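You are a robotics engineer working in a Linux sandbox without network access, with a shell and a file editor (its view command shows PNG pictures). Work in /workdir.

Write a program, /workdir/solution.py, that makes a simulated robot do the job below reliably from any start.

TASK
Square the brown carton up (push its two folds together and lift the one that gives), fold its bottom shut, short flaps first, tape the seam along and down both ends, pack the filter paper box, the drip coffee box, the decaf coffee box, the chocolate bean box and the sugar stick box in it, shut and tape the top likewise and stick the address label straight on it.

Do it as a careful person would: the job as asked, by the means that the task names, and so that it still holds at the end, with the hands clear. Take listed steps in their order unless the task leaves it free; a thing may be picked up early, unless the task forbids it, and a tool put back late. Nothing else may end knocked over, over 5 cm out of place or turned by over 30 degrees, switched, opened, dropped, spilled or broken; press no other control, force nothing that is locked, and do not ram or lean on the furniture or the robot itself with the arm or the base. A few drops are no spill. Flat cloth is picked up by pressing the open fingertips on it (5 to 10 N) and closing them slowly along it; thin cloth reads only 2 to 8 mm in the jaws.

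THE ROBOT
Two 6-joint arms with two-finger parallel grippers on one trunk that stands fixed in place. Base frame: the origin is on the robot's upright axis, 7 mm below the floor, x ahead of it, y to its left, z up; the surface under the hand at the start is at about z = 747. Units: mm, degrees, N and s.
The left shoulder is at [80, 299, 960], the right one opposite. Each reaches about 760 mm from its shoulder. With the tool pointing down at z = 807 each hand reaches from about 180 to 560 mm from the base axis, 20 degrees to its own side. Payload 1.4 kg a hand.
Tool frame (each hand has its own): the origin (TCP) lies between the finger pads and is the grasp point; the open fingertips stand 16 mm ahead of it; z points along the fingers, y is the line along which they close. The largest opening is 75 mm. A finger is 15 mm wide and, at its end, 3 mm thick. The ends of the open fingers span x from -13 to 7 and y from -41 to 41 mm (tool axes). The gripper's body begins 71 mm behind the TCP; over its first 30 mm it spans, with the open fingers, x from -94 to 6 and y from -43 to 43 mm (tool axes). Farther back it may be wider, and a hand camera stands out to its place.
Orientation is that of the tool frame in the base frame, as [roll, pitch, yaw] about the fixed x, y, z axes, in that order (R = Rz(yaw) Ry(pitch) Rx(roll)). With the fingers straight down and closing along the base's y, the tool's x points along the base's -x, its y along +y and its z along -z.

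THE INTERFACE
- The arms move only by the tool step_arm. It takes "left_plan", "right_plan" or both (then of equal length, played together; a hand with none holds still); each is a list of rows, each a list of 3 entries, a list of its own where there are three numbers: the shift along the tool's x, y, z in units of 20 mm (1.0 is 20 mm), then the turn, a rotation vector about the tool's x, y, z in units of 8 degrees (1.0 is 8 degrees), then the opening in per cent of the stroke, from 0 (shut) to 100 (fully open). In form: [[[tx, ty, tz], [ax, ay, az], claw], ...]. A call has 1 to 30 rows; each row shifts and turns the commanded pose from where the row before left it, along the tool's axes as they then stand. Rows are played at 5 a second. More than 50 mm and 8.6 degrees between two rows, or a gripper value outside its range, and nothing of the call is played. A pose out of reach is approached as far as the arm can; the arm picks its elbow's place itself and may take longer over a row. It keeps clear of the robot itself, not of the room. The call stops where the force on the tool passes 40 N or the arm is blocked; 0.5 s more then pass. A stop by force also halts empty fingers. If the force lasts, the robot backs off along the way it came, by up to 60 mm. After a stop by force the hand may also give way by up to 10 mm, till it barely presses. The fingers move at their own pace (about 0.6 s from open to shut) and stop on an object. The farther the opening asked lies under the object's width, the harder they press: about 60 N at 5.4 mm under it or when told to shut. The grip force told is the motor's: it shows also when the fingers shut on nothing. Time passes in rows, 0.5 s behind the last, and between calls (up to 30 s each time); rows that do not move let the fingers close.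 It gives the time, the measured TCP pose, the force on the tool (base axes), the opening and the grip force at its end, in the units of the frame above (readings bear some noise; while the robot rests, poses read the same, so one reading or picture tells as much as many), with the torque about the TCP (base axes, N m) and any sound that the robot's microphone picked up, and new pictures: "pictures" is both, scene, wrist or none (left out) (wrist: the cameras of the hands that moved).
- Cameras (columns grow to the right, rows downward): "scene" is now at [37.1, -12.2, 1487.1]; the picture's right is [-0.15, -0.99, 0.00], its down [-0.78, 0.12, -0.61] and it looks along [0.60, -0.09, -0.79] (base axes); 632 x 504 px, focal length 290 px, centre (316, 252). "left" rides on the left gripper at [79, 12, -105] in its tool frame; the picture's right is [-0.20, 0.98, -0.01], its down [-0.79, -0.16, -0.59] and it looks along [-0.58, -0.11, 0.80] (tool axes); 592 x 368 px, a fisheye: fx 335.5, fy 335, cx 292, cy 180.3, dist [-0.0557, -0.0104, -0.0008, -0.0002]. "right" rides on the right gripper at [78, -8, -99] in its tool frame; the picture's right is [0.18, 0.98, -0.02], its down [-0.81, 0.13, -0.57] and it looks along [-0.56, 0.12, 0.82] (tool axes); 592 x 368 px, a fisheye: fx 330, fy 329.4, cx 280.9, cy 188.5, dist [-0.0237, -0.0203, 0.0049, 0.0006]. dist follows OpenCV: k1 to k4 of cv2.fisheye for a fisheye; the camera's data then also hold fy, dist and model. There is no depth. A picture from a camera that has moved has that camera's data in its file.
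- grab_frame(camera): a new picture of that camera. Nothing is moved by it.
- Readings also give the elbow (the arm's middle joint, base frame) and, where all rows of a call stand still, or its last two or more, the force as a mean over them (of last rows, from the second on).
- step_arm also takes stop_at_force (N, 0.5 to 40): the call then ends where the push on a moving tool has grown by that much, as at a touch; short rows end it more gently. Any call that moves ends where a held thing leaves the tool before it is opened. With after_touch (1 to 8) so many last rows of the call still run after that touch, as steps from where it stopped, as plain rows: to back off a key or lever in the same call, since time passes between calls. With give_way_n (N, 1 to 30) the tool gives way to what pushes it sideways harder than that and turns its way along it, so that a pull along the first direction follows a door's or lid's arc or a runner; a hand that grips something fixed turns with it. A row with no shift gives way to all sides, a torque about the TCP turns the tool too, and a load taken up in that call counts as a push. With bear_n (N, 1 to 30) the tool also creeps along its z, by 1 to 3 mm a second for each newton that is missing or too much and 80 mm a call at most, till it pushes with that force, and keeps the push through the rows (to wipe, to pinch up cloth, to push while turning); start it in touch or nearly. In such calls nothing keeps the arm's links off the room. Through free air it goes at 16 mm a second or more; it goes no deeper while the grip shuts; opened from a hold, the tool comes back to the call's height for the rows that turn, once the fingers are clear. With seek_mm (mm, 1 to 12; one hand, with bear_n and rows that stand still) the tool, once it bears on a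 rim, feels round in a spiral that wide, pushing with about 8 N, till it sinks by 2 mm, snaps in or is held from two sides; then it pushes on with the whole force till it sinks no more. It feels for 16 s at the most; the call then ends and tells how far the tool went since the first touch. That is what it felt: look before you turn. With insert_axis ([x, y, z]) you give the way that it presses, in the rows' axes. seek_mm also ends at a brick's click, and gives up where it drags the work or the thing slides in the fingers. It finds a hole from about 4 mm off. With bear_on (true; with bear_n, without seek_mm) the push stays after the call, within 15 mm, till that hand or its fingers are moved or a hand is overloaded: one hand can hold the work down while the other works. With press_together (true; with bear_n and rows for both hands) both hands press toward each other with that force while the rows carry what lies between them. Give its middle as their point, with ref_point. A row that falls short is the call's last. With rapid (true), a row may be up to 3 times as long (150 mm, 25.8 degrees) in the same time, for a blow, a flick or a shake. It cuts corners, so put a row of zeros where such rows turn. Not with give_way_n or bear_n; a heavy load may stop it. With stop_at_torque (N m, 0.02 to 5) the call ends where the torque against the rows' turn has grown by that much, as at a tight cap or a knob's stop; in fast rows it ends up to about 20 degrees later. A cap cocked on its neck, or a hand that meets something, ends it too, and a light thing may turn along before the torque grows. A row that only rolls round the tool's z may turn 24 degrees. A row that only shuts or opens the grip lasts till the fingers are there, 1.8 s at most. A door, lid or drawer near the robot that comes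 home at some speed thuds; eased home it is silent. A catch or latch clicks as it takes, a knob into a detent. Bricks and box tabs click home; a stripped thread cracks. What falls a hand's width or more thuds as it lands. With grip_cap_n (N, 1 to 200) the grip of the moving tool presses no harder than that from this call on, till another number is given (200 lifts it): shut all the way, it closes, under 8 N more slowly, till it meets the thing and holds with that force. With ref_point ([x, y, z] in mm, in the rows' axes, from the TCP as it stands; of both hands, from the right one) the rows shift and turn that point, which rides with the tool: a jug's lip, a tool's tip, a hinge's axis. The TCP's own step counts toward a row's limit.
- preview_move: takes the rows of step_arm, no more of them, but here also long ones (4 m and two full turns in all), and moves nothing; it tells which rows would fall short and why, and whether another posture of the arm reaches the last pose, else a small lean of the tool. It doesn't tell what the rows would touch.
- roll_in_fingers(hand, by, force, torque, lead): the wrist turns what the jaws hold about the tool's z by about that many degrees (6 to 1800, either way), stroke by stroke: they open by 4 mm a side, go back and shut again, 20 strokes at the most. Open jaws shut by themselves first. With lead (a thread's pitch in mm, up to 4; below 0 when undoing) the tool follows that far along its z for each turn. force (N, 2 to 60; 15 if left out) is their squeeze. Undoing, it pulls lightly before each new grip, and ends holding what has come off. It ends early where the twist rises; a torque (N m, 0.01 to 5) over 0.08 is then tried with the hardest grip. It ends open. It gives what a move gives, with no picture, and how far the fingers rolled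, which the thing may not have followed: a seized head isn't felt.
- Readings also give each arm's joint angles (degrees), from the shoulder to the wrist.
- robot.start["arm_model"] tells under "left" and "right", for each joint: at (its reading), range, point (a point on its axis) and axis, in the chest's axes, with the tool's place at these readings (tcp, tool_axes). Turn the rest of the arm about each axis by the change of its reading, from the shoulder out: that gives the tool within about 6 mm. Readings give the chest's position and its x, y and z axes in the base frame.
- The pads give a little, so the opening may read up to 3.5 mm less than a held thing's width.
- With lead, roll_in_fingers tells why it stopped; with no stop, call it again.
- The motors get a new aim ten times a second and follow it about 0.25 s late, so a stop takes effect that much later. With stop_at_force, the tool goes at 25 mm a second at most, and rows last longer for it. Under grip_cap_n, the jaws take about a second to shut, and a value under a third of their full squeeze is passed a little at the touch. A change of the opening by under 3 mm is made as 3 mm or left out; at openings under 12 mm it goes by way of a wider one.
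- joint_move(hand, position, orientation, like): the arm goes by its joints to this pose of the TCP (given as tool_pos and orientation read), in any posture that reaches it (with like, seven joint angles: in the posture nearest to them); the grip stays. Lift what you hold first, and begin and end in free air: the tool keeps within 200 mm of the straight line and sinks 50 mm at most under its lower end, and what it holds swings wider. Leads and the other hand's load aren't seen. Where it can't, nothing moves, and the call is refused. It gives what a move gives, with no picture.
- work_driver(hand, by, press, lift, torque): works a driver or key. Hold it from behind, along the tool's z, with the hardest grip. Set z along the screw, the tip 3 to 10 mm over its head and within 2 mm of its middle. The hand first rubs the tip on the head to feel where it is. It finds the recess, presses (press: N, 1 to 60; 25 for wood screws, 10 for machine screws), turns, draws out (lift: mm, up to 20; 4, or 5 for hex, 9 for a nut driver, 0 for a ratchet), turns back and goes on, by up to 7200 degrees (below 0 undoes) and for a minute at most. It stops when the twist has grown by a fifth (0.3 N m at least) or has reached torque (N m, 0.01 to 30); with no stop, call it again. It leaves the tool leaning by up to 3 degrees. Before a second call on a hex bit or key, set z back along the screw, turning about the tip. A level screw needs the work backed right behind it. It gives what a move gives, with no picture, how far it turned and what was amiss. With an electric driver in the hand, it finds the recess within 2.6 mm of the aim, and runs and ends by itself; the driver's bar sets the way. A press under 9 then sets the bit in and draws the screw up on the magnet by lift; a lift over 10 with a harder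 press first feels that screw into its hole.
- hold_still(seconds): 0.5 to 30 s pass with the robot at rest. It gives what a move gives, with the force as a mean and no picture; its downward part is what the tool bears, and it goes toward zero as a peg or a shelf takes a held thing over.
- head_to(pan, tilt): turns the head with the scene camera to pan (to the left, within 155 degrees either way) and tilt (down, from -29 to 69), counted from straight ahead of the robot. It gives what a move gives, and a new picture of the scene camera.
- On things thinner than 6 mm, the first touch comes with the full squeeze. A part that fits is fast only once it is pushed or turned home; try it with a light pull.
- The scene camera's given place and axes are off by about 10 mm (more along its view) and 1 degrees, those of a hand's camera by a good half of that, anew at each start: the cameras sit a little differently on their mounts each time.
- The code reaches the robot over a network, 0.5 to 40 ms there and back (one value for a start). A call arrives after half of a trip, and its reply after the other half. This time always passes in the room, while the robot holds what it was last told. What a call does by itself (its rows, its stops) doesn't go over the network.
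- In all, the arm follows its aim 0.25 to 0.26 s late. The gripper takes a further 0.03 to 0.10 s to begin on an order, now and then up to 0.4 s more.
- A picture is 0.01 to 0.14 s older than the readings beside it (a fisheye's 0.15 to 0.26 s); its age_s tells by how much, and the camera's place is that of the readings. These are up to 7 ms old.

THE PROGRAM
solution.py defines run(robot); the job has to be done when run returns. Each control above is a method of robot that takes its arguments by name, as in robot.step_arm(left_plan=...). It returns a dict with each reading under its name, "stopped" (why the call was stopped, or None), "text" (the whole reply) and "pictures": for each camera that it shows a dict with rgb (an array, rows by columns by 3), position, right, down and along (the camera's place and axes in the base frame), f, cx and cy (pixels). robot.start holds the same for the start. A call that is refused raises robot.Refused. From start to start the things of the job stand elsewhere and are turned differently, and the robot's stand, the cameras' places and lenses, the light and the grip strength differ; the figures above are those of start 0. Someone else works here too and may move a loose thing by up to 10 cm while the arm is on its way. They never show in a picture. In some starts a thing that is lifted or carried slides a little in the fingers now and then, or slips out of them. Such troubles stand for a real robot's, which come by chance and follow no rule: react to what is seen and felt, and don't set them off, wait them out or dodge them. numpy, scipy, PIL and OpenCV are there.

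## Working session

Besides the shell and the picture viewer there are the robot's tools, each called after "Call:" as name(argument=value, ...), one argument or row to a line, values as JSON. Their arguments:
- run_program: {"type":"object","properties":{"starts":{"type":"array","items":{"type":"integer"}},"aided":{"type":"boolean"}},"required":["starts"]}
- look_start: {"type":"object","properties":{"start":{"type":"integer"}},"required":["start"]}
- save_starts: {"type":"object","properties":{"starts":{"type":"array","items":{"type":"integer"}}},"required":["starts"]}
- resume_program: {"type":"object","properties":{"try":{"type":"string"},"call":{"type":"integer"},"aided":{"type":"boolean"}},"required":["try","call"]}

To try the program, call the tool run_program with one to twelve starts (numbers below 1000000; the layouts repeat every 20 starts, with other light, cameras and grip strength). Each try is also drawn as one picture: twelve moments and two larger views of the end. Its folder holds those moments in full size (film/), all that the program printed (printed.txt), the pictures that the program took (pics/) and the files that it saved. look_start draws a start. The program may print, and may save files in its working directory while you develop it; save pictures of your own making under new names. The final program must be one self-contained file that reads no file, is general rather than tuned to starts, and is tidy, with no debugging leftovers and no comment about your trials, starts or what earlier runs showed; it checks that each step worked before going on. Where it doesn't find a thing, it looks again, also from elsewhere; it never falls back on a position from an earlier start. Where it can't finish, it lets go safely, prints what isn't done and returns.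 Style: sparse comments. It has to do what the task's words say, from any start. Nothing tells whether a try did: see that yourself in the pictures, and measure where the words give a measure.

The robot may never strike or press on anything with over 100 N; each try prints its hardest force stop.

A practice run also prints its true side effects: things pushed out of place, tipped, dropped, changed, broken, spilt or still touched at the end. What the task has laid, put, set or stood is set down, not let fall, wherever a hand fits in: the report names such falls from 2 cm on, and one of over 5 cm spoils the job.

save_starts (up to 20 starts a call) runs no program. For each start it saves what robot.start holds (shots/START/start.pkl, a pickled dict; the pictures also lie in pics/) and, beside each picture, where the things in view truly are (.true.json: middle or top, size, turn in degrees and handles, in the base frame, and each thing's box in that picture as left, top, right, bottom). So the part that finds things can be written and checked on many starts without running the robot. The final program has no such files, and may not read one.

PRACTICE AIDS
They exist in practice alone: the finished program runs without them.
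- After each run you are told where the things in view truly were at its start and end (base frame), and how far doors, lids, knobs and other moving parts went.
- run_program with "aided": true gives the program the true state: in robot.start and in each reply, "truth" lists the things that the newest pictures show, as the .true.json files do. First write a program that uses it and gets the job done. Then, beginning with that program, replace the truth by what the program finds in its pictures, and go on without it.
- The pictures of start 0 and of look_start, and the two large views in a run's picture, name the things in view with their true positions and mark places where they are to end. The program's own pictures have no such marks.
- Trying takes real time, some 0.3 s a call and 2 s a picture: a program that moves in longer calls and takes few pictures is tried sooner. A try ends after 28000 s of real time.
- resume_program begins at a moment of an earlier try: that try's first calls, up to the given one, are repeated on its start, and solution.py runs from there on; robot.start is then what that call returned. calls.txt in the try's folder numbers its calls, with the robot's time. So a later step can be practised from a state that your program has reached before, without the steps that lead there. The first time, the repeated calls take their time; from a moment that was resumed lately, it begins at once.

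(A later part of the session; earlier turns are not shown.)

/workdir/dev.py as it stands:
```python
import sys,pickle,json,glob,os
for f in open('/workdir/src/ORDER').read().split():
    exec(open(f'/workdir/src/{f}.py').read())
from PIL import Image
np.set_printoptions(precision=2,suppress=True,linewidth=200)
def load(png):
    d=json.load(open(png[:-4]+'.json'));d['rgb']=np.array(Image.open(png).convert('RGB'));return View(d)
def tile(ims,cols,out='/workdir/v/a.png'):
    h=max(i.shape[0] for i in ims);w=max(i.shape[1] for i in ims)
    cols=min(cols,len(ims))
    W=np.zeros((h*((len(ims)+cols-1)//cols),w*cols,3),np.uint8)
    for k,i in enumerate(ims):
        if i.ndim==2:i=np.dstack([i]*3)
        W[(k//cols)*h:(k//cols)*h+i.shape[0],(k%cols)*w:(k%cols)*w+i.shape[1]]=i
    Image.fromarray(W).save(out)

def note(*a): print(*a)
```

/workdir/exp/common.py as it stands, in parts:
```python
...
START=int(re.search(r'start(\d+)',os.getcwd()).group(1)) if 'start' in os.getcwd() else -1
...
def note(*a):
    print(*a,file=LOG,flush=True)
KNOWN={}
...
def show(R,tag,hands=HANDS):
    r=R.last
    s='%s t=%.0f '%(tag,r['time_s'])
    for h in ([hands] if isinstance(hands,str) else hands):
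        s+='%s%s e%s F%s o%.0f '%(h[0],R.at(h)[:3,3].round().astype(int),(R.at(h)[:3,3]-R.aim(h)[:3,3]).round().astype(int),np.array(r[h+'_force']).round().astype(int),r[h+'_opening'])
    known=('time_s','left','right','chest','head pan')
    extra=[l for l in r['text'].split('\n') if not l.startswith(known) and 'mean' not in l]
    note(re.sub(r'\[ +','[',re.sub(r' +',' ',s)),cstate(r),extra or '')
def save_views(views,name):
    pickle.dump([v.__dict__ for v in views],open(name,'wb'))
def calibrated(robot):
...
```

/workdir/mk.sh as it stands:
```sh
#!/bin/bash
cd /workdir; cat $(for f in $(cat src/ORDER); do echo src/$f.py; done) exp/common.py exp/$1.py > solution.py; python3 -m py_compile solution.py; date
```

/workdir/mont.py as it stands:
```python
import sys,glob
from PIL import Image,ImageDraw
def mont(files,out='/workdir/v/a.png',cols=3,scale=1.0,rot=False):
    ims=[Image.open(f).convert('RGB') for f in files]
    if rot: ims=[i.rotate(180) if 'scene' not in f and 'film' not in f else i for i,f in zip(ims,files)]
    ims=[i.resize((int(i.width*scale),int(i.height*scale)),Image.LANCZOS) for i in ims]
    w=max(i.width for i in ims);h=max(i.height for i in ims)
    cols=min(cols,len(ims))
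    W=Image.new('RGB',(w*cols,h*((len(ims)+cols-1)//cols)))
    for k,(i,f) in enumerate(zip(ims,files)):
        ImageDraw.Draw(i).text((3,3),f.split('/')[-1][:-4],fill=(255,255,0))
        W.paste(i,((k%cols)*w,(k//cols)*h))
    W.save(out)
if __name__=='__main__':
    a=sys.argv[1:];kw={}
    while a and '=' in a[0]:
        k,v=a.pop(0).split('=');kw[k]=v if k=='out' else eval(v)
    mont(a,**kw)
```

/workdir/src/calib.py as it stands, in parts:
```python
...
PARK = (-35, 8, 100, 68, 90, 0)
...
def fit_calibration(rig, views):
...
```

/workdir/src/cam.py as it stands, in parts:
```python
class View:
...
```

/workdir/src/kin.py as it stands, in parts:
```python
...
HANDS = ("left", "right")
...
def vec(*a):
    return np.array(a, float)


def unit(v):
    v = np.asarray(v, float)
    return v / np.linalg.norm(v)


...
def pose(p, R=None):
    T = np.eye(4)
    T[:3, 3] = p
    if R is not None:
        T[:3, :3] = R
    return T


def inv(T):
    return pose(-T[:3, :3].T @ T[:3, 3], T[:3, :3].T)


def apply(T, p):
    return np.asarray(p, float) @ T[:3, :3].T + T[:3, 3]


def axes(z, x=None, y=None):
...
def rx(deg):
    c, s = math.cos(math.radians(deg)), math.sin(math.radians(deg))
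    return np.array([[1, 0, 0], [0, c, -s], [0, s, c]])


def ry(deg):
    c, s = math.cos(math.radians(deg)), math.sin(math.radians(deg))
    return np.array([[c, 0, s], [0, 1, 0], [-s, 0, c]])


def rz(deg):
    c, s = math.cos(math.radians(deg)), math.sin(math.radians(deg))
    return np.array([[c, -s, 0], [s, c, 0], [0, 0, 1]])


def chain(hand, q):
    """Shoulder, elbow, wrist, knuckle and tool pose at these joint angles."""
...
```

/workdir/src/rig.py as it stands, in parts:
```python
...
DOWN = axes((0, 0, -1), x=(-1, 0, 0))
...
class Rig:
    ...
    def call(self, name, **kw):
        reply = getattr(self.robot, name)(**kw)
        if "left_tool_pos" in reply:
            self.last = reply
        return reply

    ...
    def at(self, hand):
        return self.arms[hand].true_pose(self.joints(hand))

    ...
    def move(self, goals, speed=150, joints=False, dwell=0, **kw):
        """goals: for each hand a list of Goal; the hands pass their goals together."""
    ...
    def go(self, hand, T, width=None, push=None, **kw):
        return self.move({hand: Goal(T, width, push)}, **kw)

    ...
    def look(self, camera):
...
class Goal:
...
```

```bash
cd /workdir; sed -i 's/FINGERTIPS = .*/FINGERTIPS = np.array([[4.5, -38.7, 16], [4.5, 38.7, 16]])/' src/calib.py
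cat >> dev.py <<'EOF'
class FakeRobot:
    def __init__(s,n): s.start=pickle.load(open(f'/workdir/shots/{n}/start.pkl','rb'))
def load_views(f):
    out=[]
    for d in pickle.load(open(f,'rb')):
        v=View.__new__(View);v.__dict__.update(d);out.append(v)
    return out
def true_things(s):
    return {t['name']:t for c in ('scene','left','right') for t in json.load(open(f'/workdir/shots/{s}/pics/000_{c}.true.json'))['things']}
EOF
cat > recal.py <<'EOF'
from dev import *
np.set_printoptions(precision=1)
for s in map(int,sys.argv[1:]):
    R=Rig(FakeRobot(s));views=load_views(f'cal/{s}_views.pkl')
    t=time.time();X=fit_calibration(R,views);print(s,'cpu',time.time()-t)
    pickle.dump({'head':R.head,'points':X,**{h:(R.arms[h].zero,R.arms[h].mount) for h in HANDS}},open(f'cal/{s}.pkl','wb'))
    pickle.dump([v.__dict__ for v in views],open(f'cal/{s}_fitted.pkl','wb'))
    T=true_things(s);z0=T['sugar stick box']['foot_top_z'][0]
    c=T['brown carton inside'];C=pose((c['top'][0],c['top'][1],z0),rz(c['yaw']+90))@pose((44.5,-75,0))
    L=apply(inv(C),X);m=(np.abs(L[:,0])<45)&(np.abs(L[:,1]+75)<100)&(np.abs(L[:,2])<40)
    print('   print height',m.sum(),np.median(L[m,2]).round(1))
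EOF
python3 recal.py 0 3 12 18
```

```text
calibration [ 2.4  1.1  7.  -1.6 -1.2 -0.1  1.1 -7.4 -1.6  0.5  0.4  0.4 -0.5  1.  -0.2  2.4  0.5 -5.1 -0.4  0.7 -7.8 -0.5  0.6  0.1  1.2  1.  -0.6  1.   0.8 -0.9] miss 0.27297747789087057 tips [ 0.   0.7  0.3 -1.1  0.4  0.6  0.4 -1.8  0.3] 448
0 cpu 7.233280181884766
   print height 146 6.8
calibration [-4.  -1.4  0.8 -1.3  0.6  2.1 -2.4  1.8 19.   0.6  0.4 -0.   2.1  0.2 -0.2 -3.8  0.  -2.1  6.  -3.6  3.   0.2  0.3 -0.1 -1.6  0.7 -0.4  1.3  1.7  0.1] miss 0.28021703185144065 tips [ 0.   0.8  0.8 -2.3  0.3  1.6  0.4 -1.5  0.8] 518
3 cpu 8.289140462875366
   print height 129 7.7
calibration [  4.8   1.    1.1   0.4  -0.4  -0.1  -3.2  -0.1   0.9   0.5   0.4   0.1  -0.5   0.4  -0.3   0.5   1.2  -1.5   2.3   6.5 -13.3  -0.1  -0.3  -0.1   1.4   0.3  -0.6  -1.4   1.4   3.1] miss 0.256639270224711 tips [ 0.   0.2 -0.  -2.2  0.7  1.1  0.1 -1.5 -0.2] 479
12 cpu 8.506836891174316
   print height 112 10.8
calibration [  0.2  11.4  15.1  -0.5  -0.6   0.4  -5.3   4.4  -6.6  -0.2  -0.2  -0.5   0.9   0.3   0.2   1.    0.3   1.2   0.8  -4.3 -11.2   0.2  -0.4   0.1  -1.2   0.4   0.3   3.2  -0.7   0.4] miss 0.27478559465663477 tips [ 0.  -0.5 -1.1 -2.3  0.1  1.1  0.2 -0.2 -0.3] 443
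18 cpu 7.678220272064209
   print height 126 10.1
```

```bash
cd /workdir; sed -i 's/FINGERTIPS = .*/FINGERTIPS = np.array([[4.6, -39.1, 16], [4.6, 39.3, 16]])/' src/calib.py; python3 recal.py 0 3 12 18 >/dev/null
cat >> exp/common.py <<'EOF'
def preload():
    for c in ('scene','left','right'):
        for t in json.load(open(f'/workdir/shots/{START%20}/pics/000_{c}.true.json'))['things']: KNOWN.setdefault(t['name'],t)
def tip(p,Q): return pose(p,Q)@pose((0,0,-16))
def park(R,*hands):
    R.move({h:Goal(chain(h, vec(*PARK))[-1]) for h in hands or HANDS},joints=True,speed=200)
EOF
cat > exp/e6.py <<'EOF'
def run(robot):
    R=calibrated(robot);preload()
    V=[]
    R.go('right',pose((330,-120,1000),axes((0.2,1,-0.25),x=(0,0,-1))),joints=True)
    for yaw,w in ((0,75),(0,0),(-90,0),(-90,75)):
        R.go('left',pose((330,170,880),rz(yaw)@DOWN),w,joints=True,dwell=5)
        V.append(R.look('right'))
    save_views(V,'grip.pkl')
    park(R)
    c=KNOWN['brown carton'];z0=c['foot_top_z'][0]-4
    C=pose((c['centre'][0],c['centre'][1],z0),rz(c['yaw']+90))
    RL=rx(-40)@ry(-10)@DOWN
    RR=rx(15)@ry(-15)@DOWN
    L=lambda y,z: C@tip((0,y,z),RL)
    Rr=lambda y,z: C@tip((0,y,z),RR)
    R.move({'left':Goal(L(130,80),0),'right':Goal(Rr(-280,80),0)},joints=True)
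    R.move({'left':L(130,0),'right':Rr(-280,0)},speed=60);show(R,'down')
    R.move({'left':Goal(L(130,0),push=(0,0,-3)),'right':Goal(Rr(-280,0),push=(0,0,-3))},dwell=2);show(R,'touch')
    zl,zr=[apply(R.at(h),(0,0,16))[2]-z0 for h in HANDS];note(zl,zr)
    R.move({'left':L(112,zl+1),'right':Rr(-262,zr+1)},speed=30,pictures='both');show(R,'in')
    def both(a,F,lift=0):
        y=-112-150*math.cos(math.radians(a));z=150*math.sin(math.radians(a))
        d=C[:3,:3]@unit((0,112-y,-z))*F
        return Goal(L(112,zl+1),push=-d*(1,1,0)+(0,0,-1)),Goal(Rr(y,zr+z-min(a,60)/5),push=d)
    for F in (5,10):
        l,r=both(0,F);R.move({'left':l,'right':r},dwell=2);show(R,'push')
    R.call('grab_frame',camera='right');R.call('grab_frame',camera='scene')
    for a in (5,10,20,30,45,60,75,90,105,90,75,60):
        l,r=both(a,10 if a<25 else 5);R.move({'left':l,'right':r},speed=40,pictures='both' if a%30==0 else 'none');show(R,'arc %d'%a)
    R.move({'left':L(130,20),'right':Rr(-240,130)},speed=40,pictures='scene');show(R,'off')
    R.call('hold_still',seconds=10);show(R,'wait')
EOF
./mk.sh e6
```

```text
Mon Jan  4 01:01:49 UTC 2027
```

Call:
run_program(
  starts=[0],
  aided=true,
)

```text
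start 0: the program ran to its end; ended at 68 s after 36 calls; force stops 0; side effects: none; picture: runs/008_start0/film.png
truly, at the start (base frame, mm): brown carton middle [436.0, 54.0, 748.0], turned -94.0 degrees; filter paper box middle [618.0, 102.0, 761.0], turned 123.0 degrees; brown carton inside top [392.0, 57.0, 825.0], turned -94.0 degrees; drip coffee box middle [556.0, 224.0, 767.0], turned -10.0 degrees; decaf coffee box middle [620.0, 367.0, 767.0], turned 90.0 degrees; chocolate bean box middle [439.0, 298.0, 764.0], turned 178.0 degrees; sugar stick box middle [324.0, 360.0, 762.0], turned 8.0 degrees; address label middle [374.0, -428.0, 822.0], turned -94.0 degrees; brown carton back bottom flap middle [338.0, -90.0, 758.0], turned to 0.0 degrees (shut 90.0, open 0.0); brown carton front bottom flap middle [348.0, 60.0, 748.0], turned to 0.0 degrees (shut 90.0, open 0.0); brown carton back wall middle [427.0, -95.0, 758.0], turned to 178.0 degrees (shut 90.0, open 0.0); brown carton left bottom flap middle [354.0, 95.0, 755.0], turned to 0.0 degrees (shut 90.0, open 0.0); brown carton left wall middle [439.0, 89.0, 755.0], turned to 2.0 degrees (shut 90.0, open 0.0); brown carton back top flap middle [516.0, -101.0, 758.0], turned to 0.0 degrees (shut 90.0, open 0.0); brown carton front top flap middle [525.0, 49.0, 748.0], turned to 0.0 degrees (shut 90.0, open 0.0); brown carton left top flap middle [523.0, 84.0, 755.0], turned to 0.0 degrees (shut 90.0, open 0.0)
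truly, at the end (base frame, mm): brown carton middle [433.0, 39.0, 748.0], turned -94.0 degrees; filter paper box middle [629.0, 102.0, 761.0], turned 115.0 degrees; brown carton inside top [389.0, 43.0, 825.0], turned -94.0 degrees; drip coffee box middle [556.0, 224.0, 767.0], turned -10.0 degrees; decaf coffee box middle [620.0, 367.0, 767.0], turned 90.0 degrees; chocolate bean box middle [439.0, 298.0, 764.0], turned 178.0 degrees; sugar stick box middle [324.0, 360.0, 762.0], turned 8.0 degrees; address label middle [374.0, -428.0, 822.0], turned -94.0 degrees; brown carton left wall middle [438.0, 96.0, 804.0], turned to 43.9 degrees (shut 90.0, open 0.0); brown carton right wall middle [420.0, -126.0, 801.0], turned to 43.9 degrees (shut 90.0, open 0.0); brown carton left top flap middle [522.0, 90.0, 804.0], turned to 0.0 degrees (shut 90.0, open 0.0); brown carton back wall middle [425.0, -68.0, 856.0], turned to 136.1 degrees (shut 90.0, open 0.0); brown carton left bottom flap middle [353.0, 103.0, 804.0], turned to 0.0 degrees (shut 90.0, open 0.0); brown carton right bottom flap middle [336.0, -119.0, 801.0], turned to -0.1 degrees (shut 90.0, open 0.0); brown carton back top flap middle [513.0, -75.0, 856.0], turned to 0.1 degrees (shut 90.0, open 0.0); brown carton back bottom flap middle [336.0, -62.0, 856.0], turned to 0.1 degrees (shut 90.0, open 0.0)
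truly, parts that move: brown carton back bottom flap turns from 90 (shut) to 0 (open) degrees: 0 at the start, 0 to 0.1 on the way, 0.1 at the end; brown carton front bottom flap turns from 90 (shut) to 0 (open) degrees: 0 at the start, 0 to 0 on the way, 0 at the end; brown carton back wall turns from 90 (shut) to 0 (open) degrees: 178 at the start, 81.3 to 178 on the way, 136.1 at the end; brown carton left bottom flap turns from 90 (shut) to 0 (open) degrees: 0 at the start, 0 to 0 on the way, 0 at the end; brown carton left wall turns from 90 (shut) to 0 (open) degrees: 2 at the start, 2 to 98.7 on the way, 43.9 at the end; brown carton back top flap turns from 90 (shut) to 0 (open) degrees: 0 at the start, 0 to 0.1 on the way, 0.1 at the end; brown carton front top flap turns from 90 (shut) to 0 (open) degrees: 0 at the start, 0 to 0.9 on the way, 0.9 at the end; brown carton left top flap turns from 90 (shut) to 0 (open) degrees: 0 at the start, 0 to 0 on the way, 0 at the end
```

```bash
cd /workdir; cat > L <<'EOF'
#!/bin/bash
cd /workdir; for D in $(ls -d runs/* | tail -${1:-1}); do echo $D; cut -c1-${2:-260} $D/log.txt; done
EOF
chmod +x L; ./L
```

```text
runs/008_start0
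down t=33 l[440 193 755] e[-3 -1 0] F[-1 0 1] o0 r[408 -228 758] e[-4 1 0] F[0 -1 2] o0  C[436  54 748] y-94 t0 bw=178 lw=2  
touch t=34 l[439 193 753] e[-4 -1 -2] F[0 0 4] o0 r[408 -228 757] e[-4 1 -1] F[-1 -2 5] o0  C[436  54 748] y-94 t0 bw=178 lw=2  
-2.1112308235440196 -0.7263049095286078
in t=36 l[440 178 754] e[-1 2 0] F[1 4 2] o0 r[412 -214 759] e[-2 -3 1] F[-2 0 0] o0  C[436  50 748] y-94 t0 bw=178 lw=2 rw=2  
push t=37 l[438 173 754] e[-4 -3 0] F[0 5 1] o0 r[412 -212 758] e[-1 -1 1] F[-2 -5 2] o0  C[435  46 748] y-93 t0 bw=178 lw=2 rw=2  
push t=38 l[437 171 755] e[-4 -5 1] F[1 10 2] o0 r[412 -210 758] e[-1 1 1] F[-1 -11 3] o0  C[436  46 748] y-93 t0 bw=178 lw=2 rw=2  
arc 5 t=39 l[437 171 755] e[-4 -5 1] F[0 10 2] o0 r[411 -210 767] e[-2 0 -2] F[1 -10 -1] o0  C[435  46 751] y-94 t1 bw=178 lw=2 rw=2  
arc 10 t=40 l[437 171 755] e[-4 -5 1] F[0 10 2] o0 r[411 -210 778] e[-3 -1 -3] F[-1 -10 -1] o0  C[435  46 754] y-94 t3 bw=178 lw=2 rw=2  
arc 20 t=42 l[437 171 755] e[-4 -5 1] F[2 9 2] o0 r[410 -207 801] e[-4 -5 -4] F[-1 -11 0] o0  C[435  47 761] y-94 t6 bw=178 lw=2 rw=2  
arc 30 t=43 l[438 173 754] e[-4 -3 1] F[1 3 1] o0 r[411 -205 821] e[-4 -14 -5] F[-2 -6 0] o0  C[436  48 767] y-94 t10 bw=178 lw=2 rw=2  
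arc 45 t=44 l[438 173 754] e[-4 -3 0] F[-1 6 2] o0 r[412 -197 847] e[-5 -30 -8] F[-3 -10 0] o0  C[436  49 774] y-94 t14 bw=178 lw=2 rw=2  
arc 60 t=46 l[439 175 755] e[-3 -1 1] F[1 7 1] o0 r[413 -186 867] e[-6 -50 -8] F[-2 -14 3] o0  C[436  53 781] y-94 t17 bw=178 lw=2 rw=2  
arc 75 t=48 l[443 187 754] e[1 11 1] F[-1 10 3] o0 r[410 -167 877] e[-11 -67 -13] F[-3 -15 4] o0  C[439  68 784] y-95 t19 bw=178 lw=2 rw=2  
arc 90 t=49 l[450 201 754] e[8 25 0] F[1 14 8] o0 r[398 -146 879] e[-26 -85 -16] F[-3 -19 6] o0  C[441  85 784] y-99 t19 bw=178 lw=2 rw=2  
arc 105 t=51 l[458 210 754] e[16 34 0] F[-1 13 4] o0 r[403 -81 885] e[-24 -58 -5] F[-3 -9 13] o0  C[445  89 749] y-101 t0 bw=116 lw=64 rw=64  
arc 90 t=52 l[443 172 760] e[1 -4 6] F[0 1 0] o0 r[418 -52 889] e[-6 10 -6] F[2 0 0] o0  C[435  44 756] y-97 t1 bw=81 ftf=1 lw=99 rw=99  
arc 75 t=54 l[442 170 761] e[1 -6 7] F[0 0 1] o0 r[416 -88 886] e[-5 12 -4] F[0 0 0] o0  C[435  42 755] y-97 t2 bw=96 ftf=1 lw=84 rw=84  
arc 60 t=55 l[440 167 759] e[-2 -9 6] F[0 0 1] o0 r[414 -121 874] e[-5 15 -1] F[2 0 1] o0  C[435  38 752] y-95 t2 bw=108 lw=72 rw=72  
off t=57 l[443 195 775] e[0 1 0] F[-1 0 0] o0 r[414 -188 887] e[-1 1 -1] F[1 0 0] o0  C[433  39 748] y-94 t0 bw=136 lw=44 rw=44  
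wait t=68 l[443 195 775] e[0 1 0] F[0 -1 0] o0 r[414 -188 887] e[-1 1 -1] F[1 0 0] o0  C[433  39 748] y-94 t0 bw=136 lw=44 rw=44  
```

```bash
cd /workdir; P=runs/008_start0/pics; ls $P/*.png | wc -l; python3 mont.py rot=1 cols=4 scale=0.8 $(ls $P/*_right.png | tail -n +2 | head -4) $(ls $P/*_right.png | tail -n 5 | head -4) $(ls $P/*_scene.png | tail -n 5 | head -4)
```

```text
30
```

View /workdir/v/a.png

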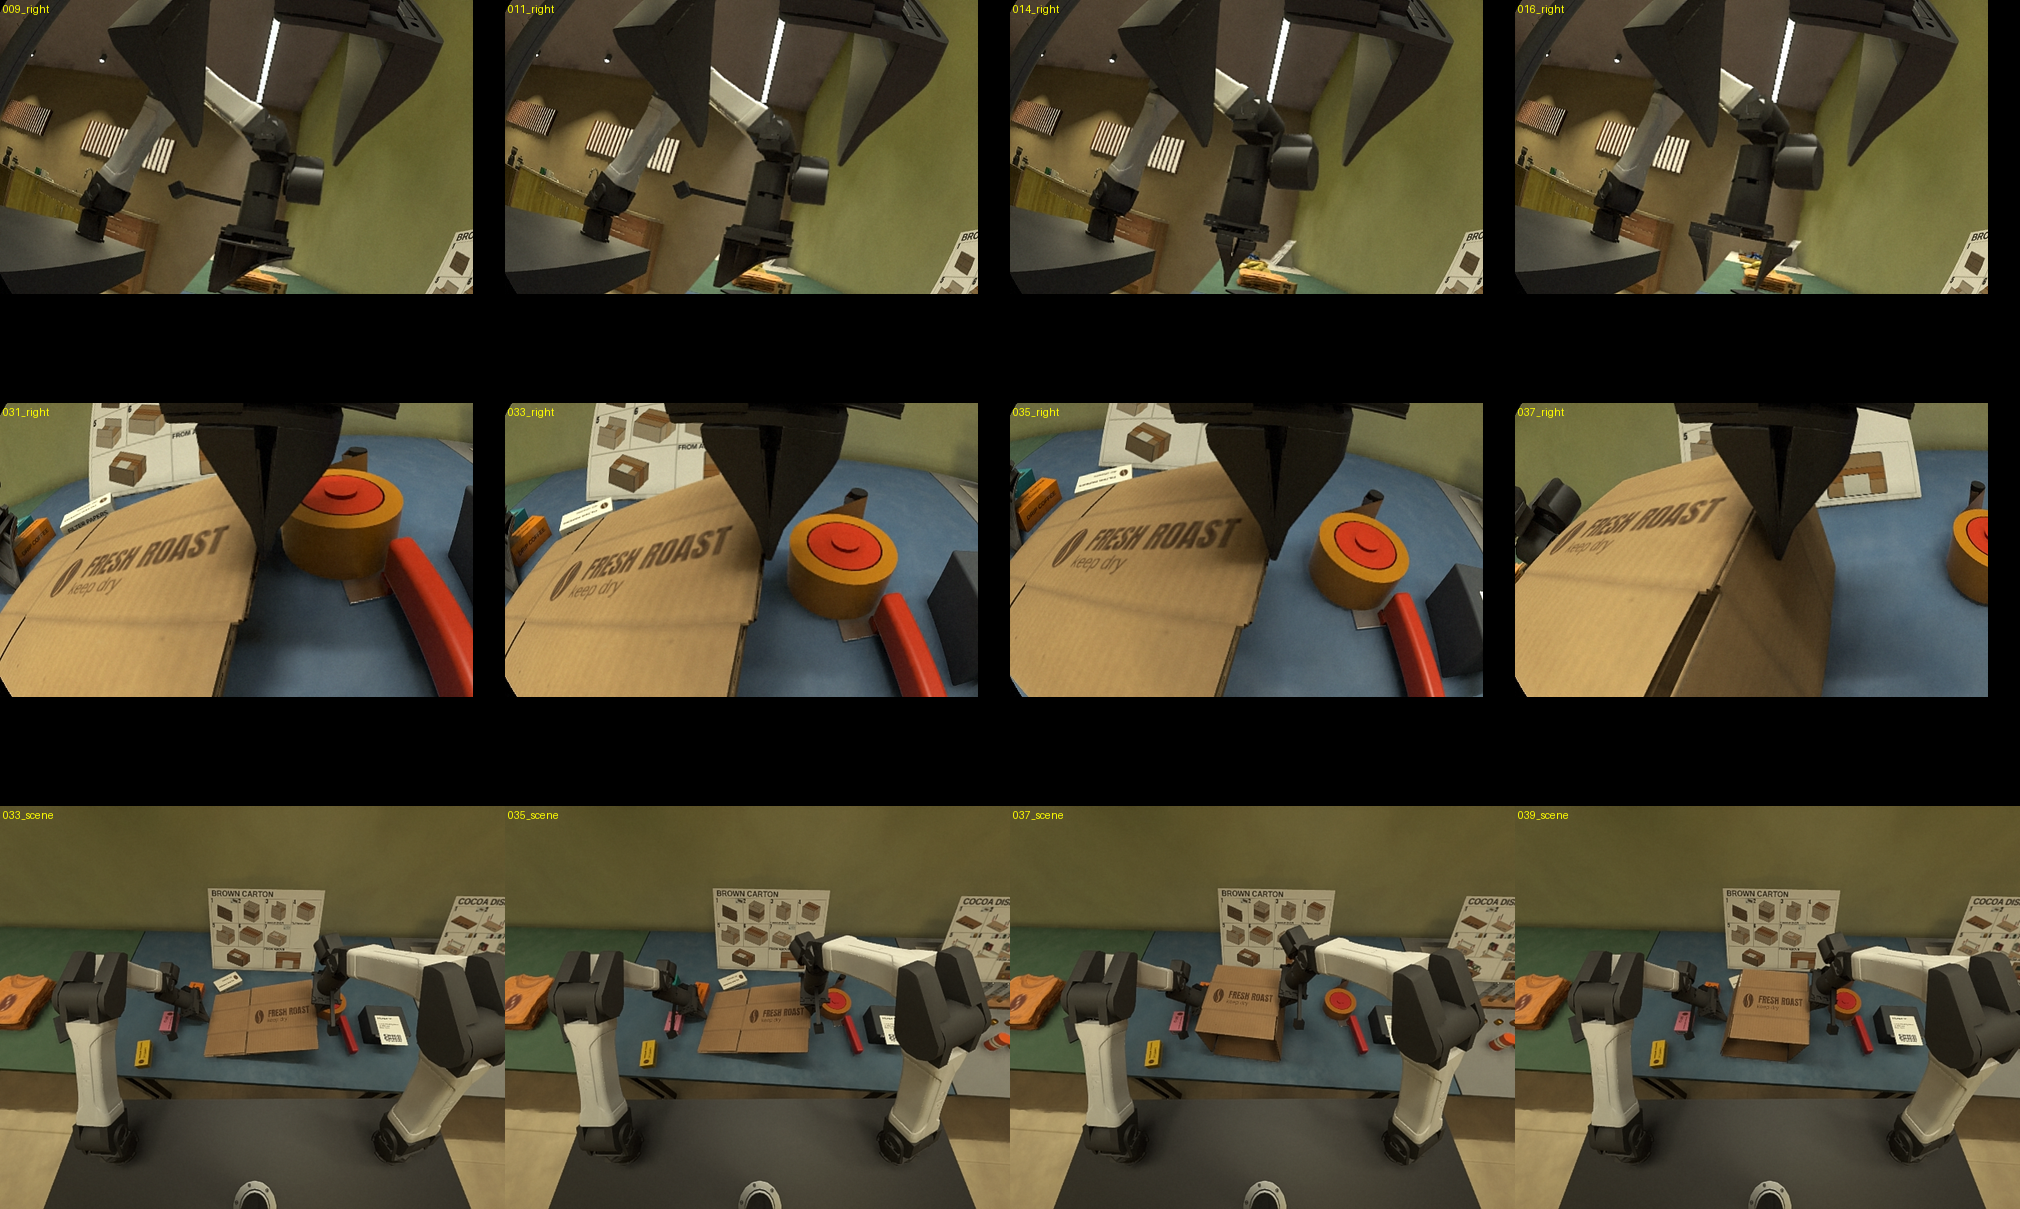

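```bash
cd /workdir && ls && cat src/kin.py src/cam.py
```

```text
L
__pycache__
an1.py
an2.py
an3.py
an4.py
ba.py
ba2.py
ba3.py
cal
dev.py
exp
mk.sh
mont.py
pics
recal.py
runs
sfm.py
shots
solution.py
src
start0
v
import copy
import math
import time

import cv2
import numpy as np
from scipy.linalg import block_diag
from scipy.optimize import least_squares
from scipy.spatial.transform import Rotation

HANDS = ("left", "right")
UP = np.array([0.0, 0.0, 1.0])


def vec(*a):
    return np.array(a, float)


def unit(v):
    v = np.asarray(v, float)
    return v / np.linalg.norm(v)


def rot(axis, deg):
    return Rotation.from_rotvec(unit(axis) * math.radians(deg)).as_matrix()


def rotv(v):
    return Rotation.from_rotvec(np.radians(v)).as_matrix()


def logr(R):
    return np.degrees(Rotation.from_matrix(R).as_rotvec())


def pose(p, R=None):
    T = np.eye(4)
    T[:3, 3] = p
    if R is not None:
        T[:3, :3] = R
    return T


def inv(T):
    return pose(-T[:3, :3].T @ T[:3, 3], T[:3, :3].T)


def apply(T, p):
    return np.asarray(p, float) @ T[:3, :3].T + T[:3, 3]


def axes(z, x=None, y=None):
    z = unit(z)
    if x is not None:
        y = unit(np.cross(z, x))
    else:
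        y = unit(y - z * np.dot(y, z))
    return np.column_stack([np.cross(y, z), y, z])


def blend(A, B, s):
    return pose(A[:3, 3] + s * (B[:3, 3] - A[:3, 3]), A[:3, :3] @ rotv(s * logr(A[:3, :3].T @ B[:3, :3])))


def wrap(a, period=360.0):
    return (a + period / 2) % period - period / 2


UPPER, FORE, FORE_BEND, WRIST, REACH, OFFSET = 264.0, 252.2, 13.76, 74.0, 166.3, 44.0
LIMITS = np.array([[-148, 173], [-88, 118], [2, 175], [-88, 88], [2, 178], [-118, 118]], float)


def side(hand):
    return 1.0 if hand == "left" else -1.0


def rx(deg):
    c, s = math.cos(math.radians(deg)), math.sin(math.radians(deg))
    return np.array([[1, 0, 0], [0, c, -s], [0, s, c]])


def ry(deg):
    c, s = math.cos(math.radians(deg)), math.sin(math.radians(deg))
    return np.array([[c, 0, s], [0, 1, 0], [-s, 0, c]])


def rz(deg):
    c, s = math.cos(math.radians(deg)), math.sin(math.radians(deg))
    return np.array([[c, -s, 0], [s, c, 0], [0, 0, 1]])


def chain(hand, q):
    """Shoulder, elbow, wrist, knuckle and tool pose at these joint angles."""
    s = side(hand)
    R = rz(-s * q[0])
    shoulder = vec(60, 300 * s, 960) + 20 * R[:, 0]
    elbow = shoulder + UPPER * (R @ ry(q[1]))[:, 2]
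    wrist = elbow + FORE * (R @ ry(q[1] + q[2] - FORE_BEND))[:, 2]
    R = R @ ry(q[1] + q[2] + q[3])
    knuckle = wrist + WRIST * R[:, 2]
    R = R @ rx(-s * (q[4] - 90)) @ rz(-s * q[5])
    return shoulder, elbow, wrist, knuckle, pose(knuckle + R @ vec(OFFSET, 0, REACH), R)


def solve_arm(hand, T):
    s = side(hand)
    R = T[:3, :3]
    k = T[:3, 3] - R @ vec(OFFSET, 0, REACH) - vec(60, 300 * s, 960)
    turn = math.atan2(k[1], k[0])
    c, n = math.cos(turn), math.sin(turn)
    L = np.array([[c, n, 0], [-n, c, 0], [0, 0, 1]]) @ R
    swing = -math.asin(max(-1.0, min(1.0, L[1, 2])))
    pitch = math.atan2(L[0, 2], L[2, 2]) % (2 * math.pi)
    roll = math.atan2(L[1, 0], L[1, 1])
    r = math.hypot(k[0], k[1]) - 20 - WRIST * math.sin(pitch)
    h = k[2] - WRIST * math.cos(pitch)
    d = math.hypot(r, h)
    cos_bend = (d * d - UPPER ** 2 - FORE ** 2) / (2 * UPPER * FORE)
    bend = math.acos(max(-1.0, min(1.0, cos_bend)))
    lean = math.atan2(r, h) - math.atan2(FORE * math.sin(bend), UPPER + FORE * math.cos(bend))
    q = np.degrees([-s * turn, lean, bend, pitch - lean - bend, -s * swing, -s * roll])
    q += (0, 0, FORE_BEND, -FORE_BEND, 90, 0)
    margin = min((q - LIMITS[:, 0]).min(), (LIMITS[:, 1] - q).min(), (UPPER + FORE - 4 - d) / 2)
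    return q, margin


def jacobian(hand, q):
    s = side(hand)
    shoulder, elbow, wrist, knuckle, T = chain(hand, q)
    R = rz(-s * q[0]) @ ry(q[1] + q[2] + q[3])
    spin = np.array([-s * UP, R[:, 1], R[:, 1], R[:, 1], -s * R[:, 0], -s * T[:3, 2]])
    points = np.array([vec(60, 300 * s, 960), shoulder, elbow, wrist, knuckle, knuckle])
    return np.vstack([np.cross(spin, T[:3, 3] - points).T / 1000, spin.T])


class View:
    def __init__(self, pic):
        self.rgb = np.ascontiguousarray(pic["rgb"])
        M = np.column_stack([pic["right"], pic["down"], pic["along"]]).astype(float)
        u, _, vt = np.linalg.svd(M)
        self.T = pose(pic["position"], u @ vt)
        self.f = vec(pic["f"], pic.get("fy", pic["f"]))
        self.c = vec(pic["cx"], pic["cy"]) - 0.5
        self.k = np.array(pic["dist"], float) if "dist" in pic else None

    def bent(self, t):
        k, s = self.k, t * t
        return t * (1 + s * (k[0] + s * (k[1] + s * (k[2] + s * k[3]))))

    def project(self, P):
        Q = apply(inv(self.T), P)
        if self.k is None:
            return Q[..., :2] / np.maximum(Q[..., 2:], 1e-3) * self.f + self.c
        r = np.maximum(np.linalg.norm(Q[..., :2], axis=-1, keepdims=True), 1e-9)
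        return Q[..., :2] / r * self.bent(np.minimum(np.arctan2(r, Q[..., 2:]), 1.35)) * self.f + self.c

    def rays(self, px):
        u = (np.asarray(px, float) - self.c) / self.f
        r = np.maximum(np.linalg.norm(u, axis=-1, keepdims=True), 1e-9)
        if self.k is None:
            t = np.arctan(r)
        else:
            table = np.linspace(0, 1.35, 400)
            t = np.interp(r, np.maximum.accumulate(self.bent(table)), table)
        return np.concatenate([u / r * np.sin(t), np.cos(t)], -1) @ self.T[:3, :3].T

    def on_plane(self, px, point, normal=UP):
        d, o = self.rays(px), self.T[:3, 3]
        return o + d * (np.dot(np.asarray(point, float) - o, normal) / (d @ normal))[..., None]

    def sample(self, P, image=None):
        uv = self.project(P).astype(np.float32)
        return cv2.remap(self.rgb if image is None else image, uv[..., 0], uv[..., 1], cv2.INTER_LINEAR)
```

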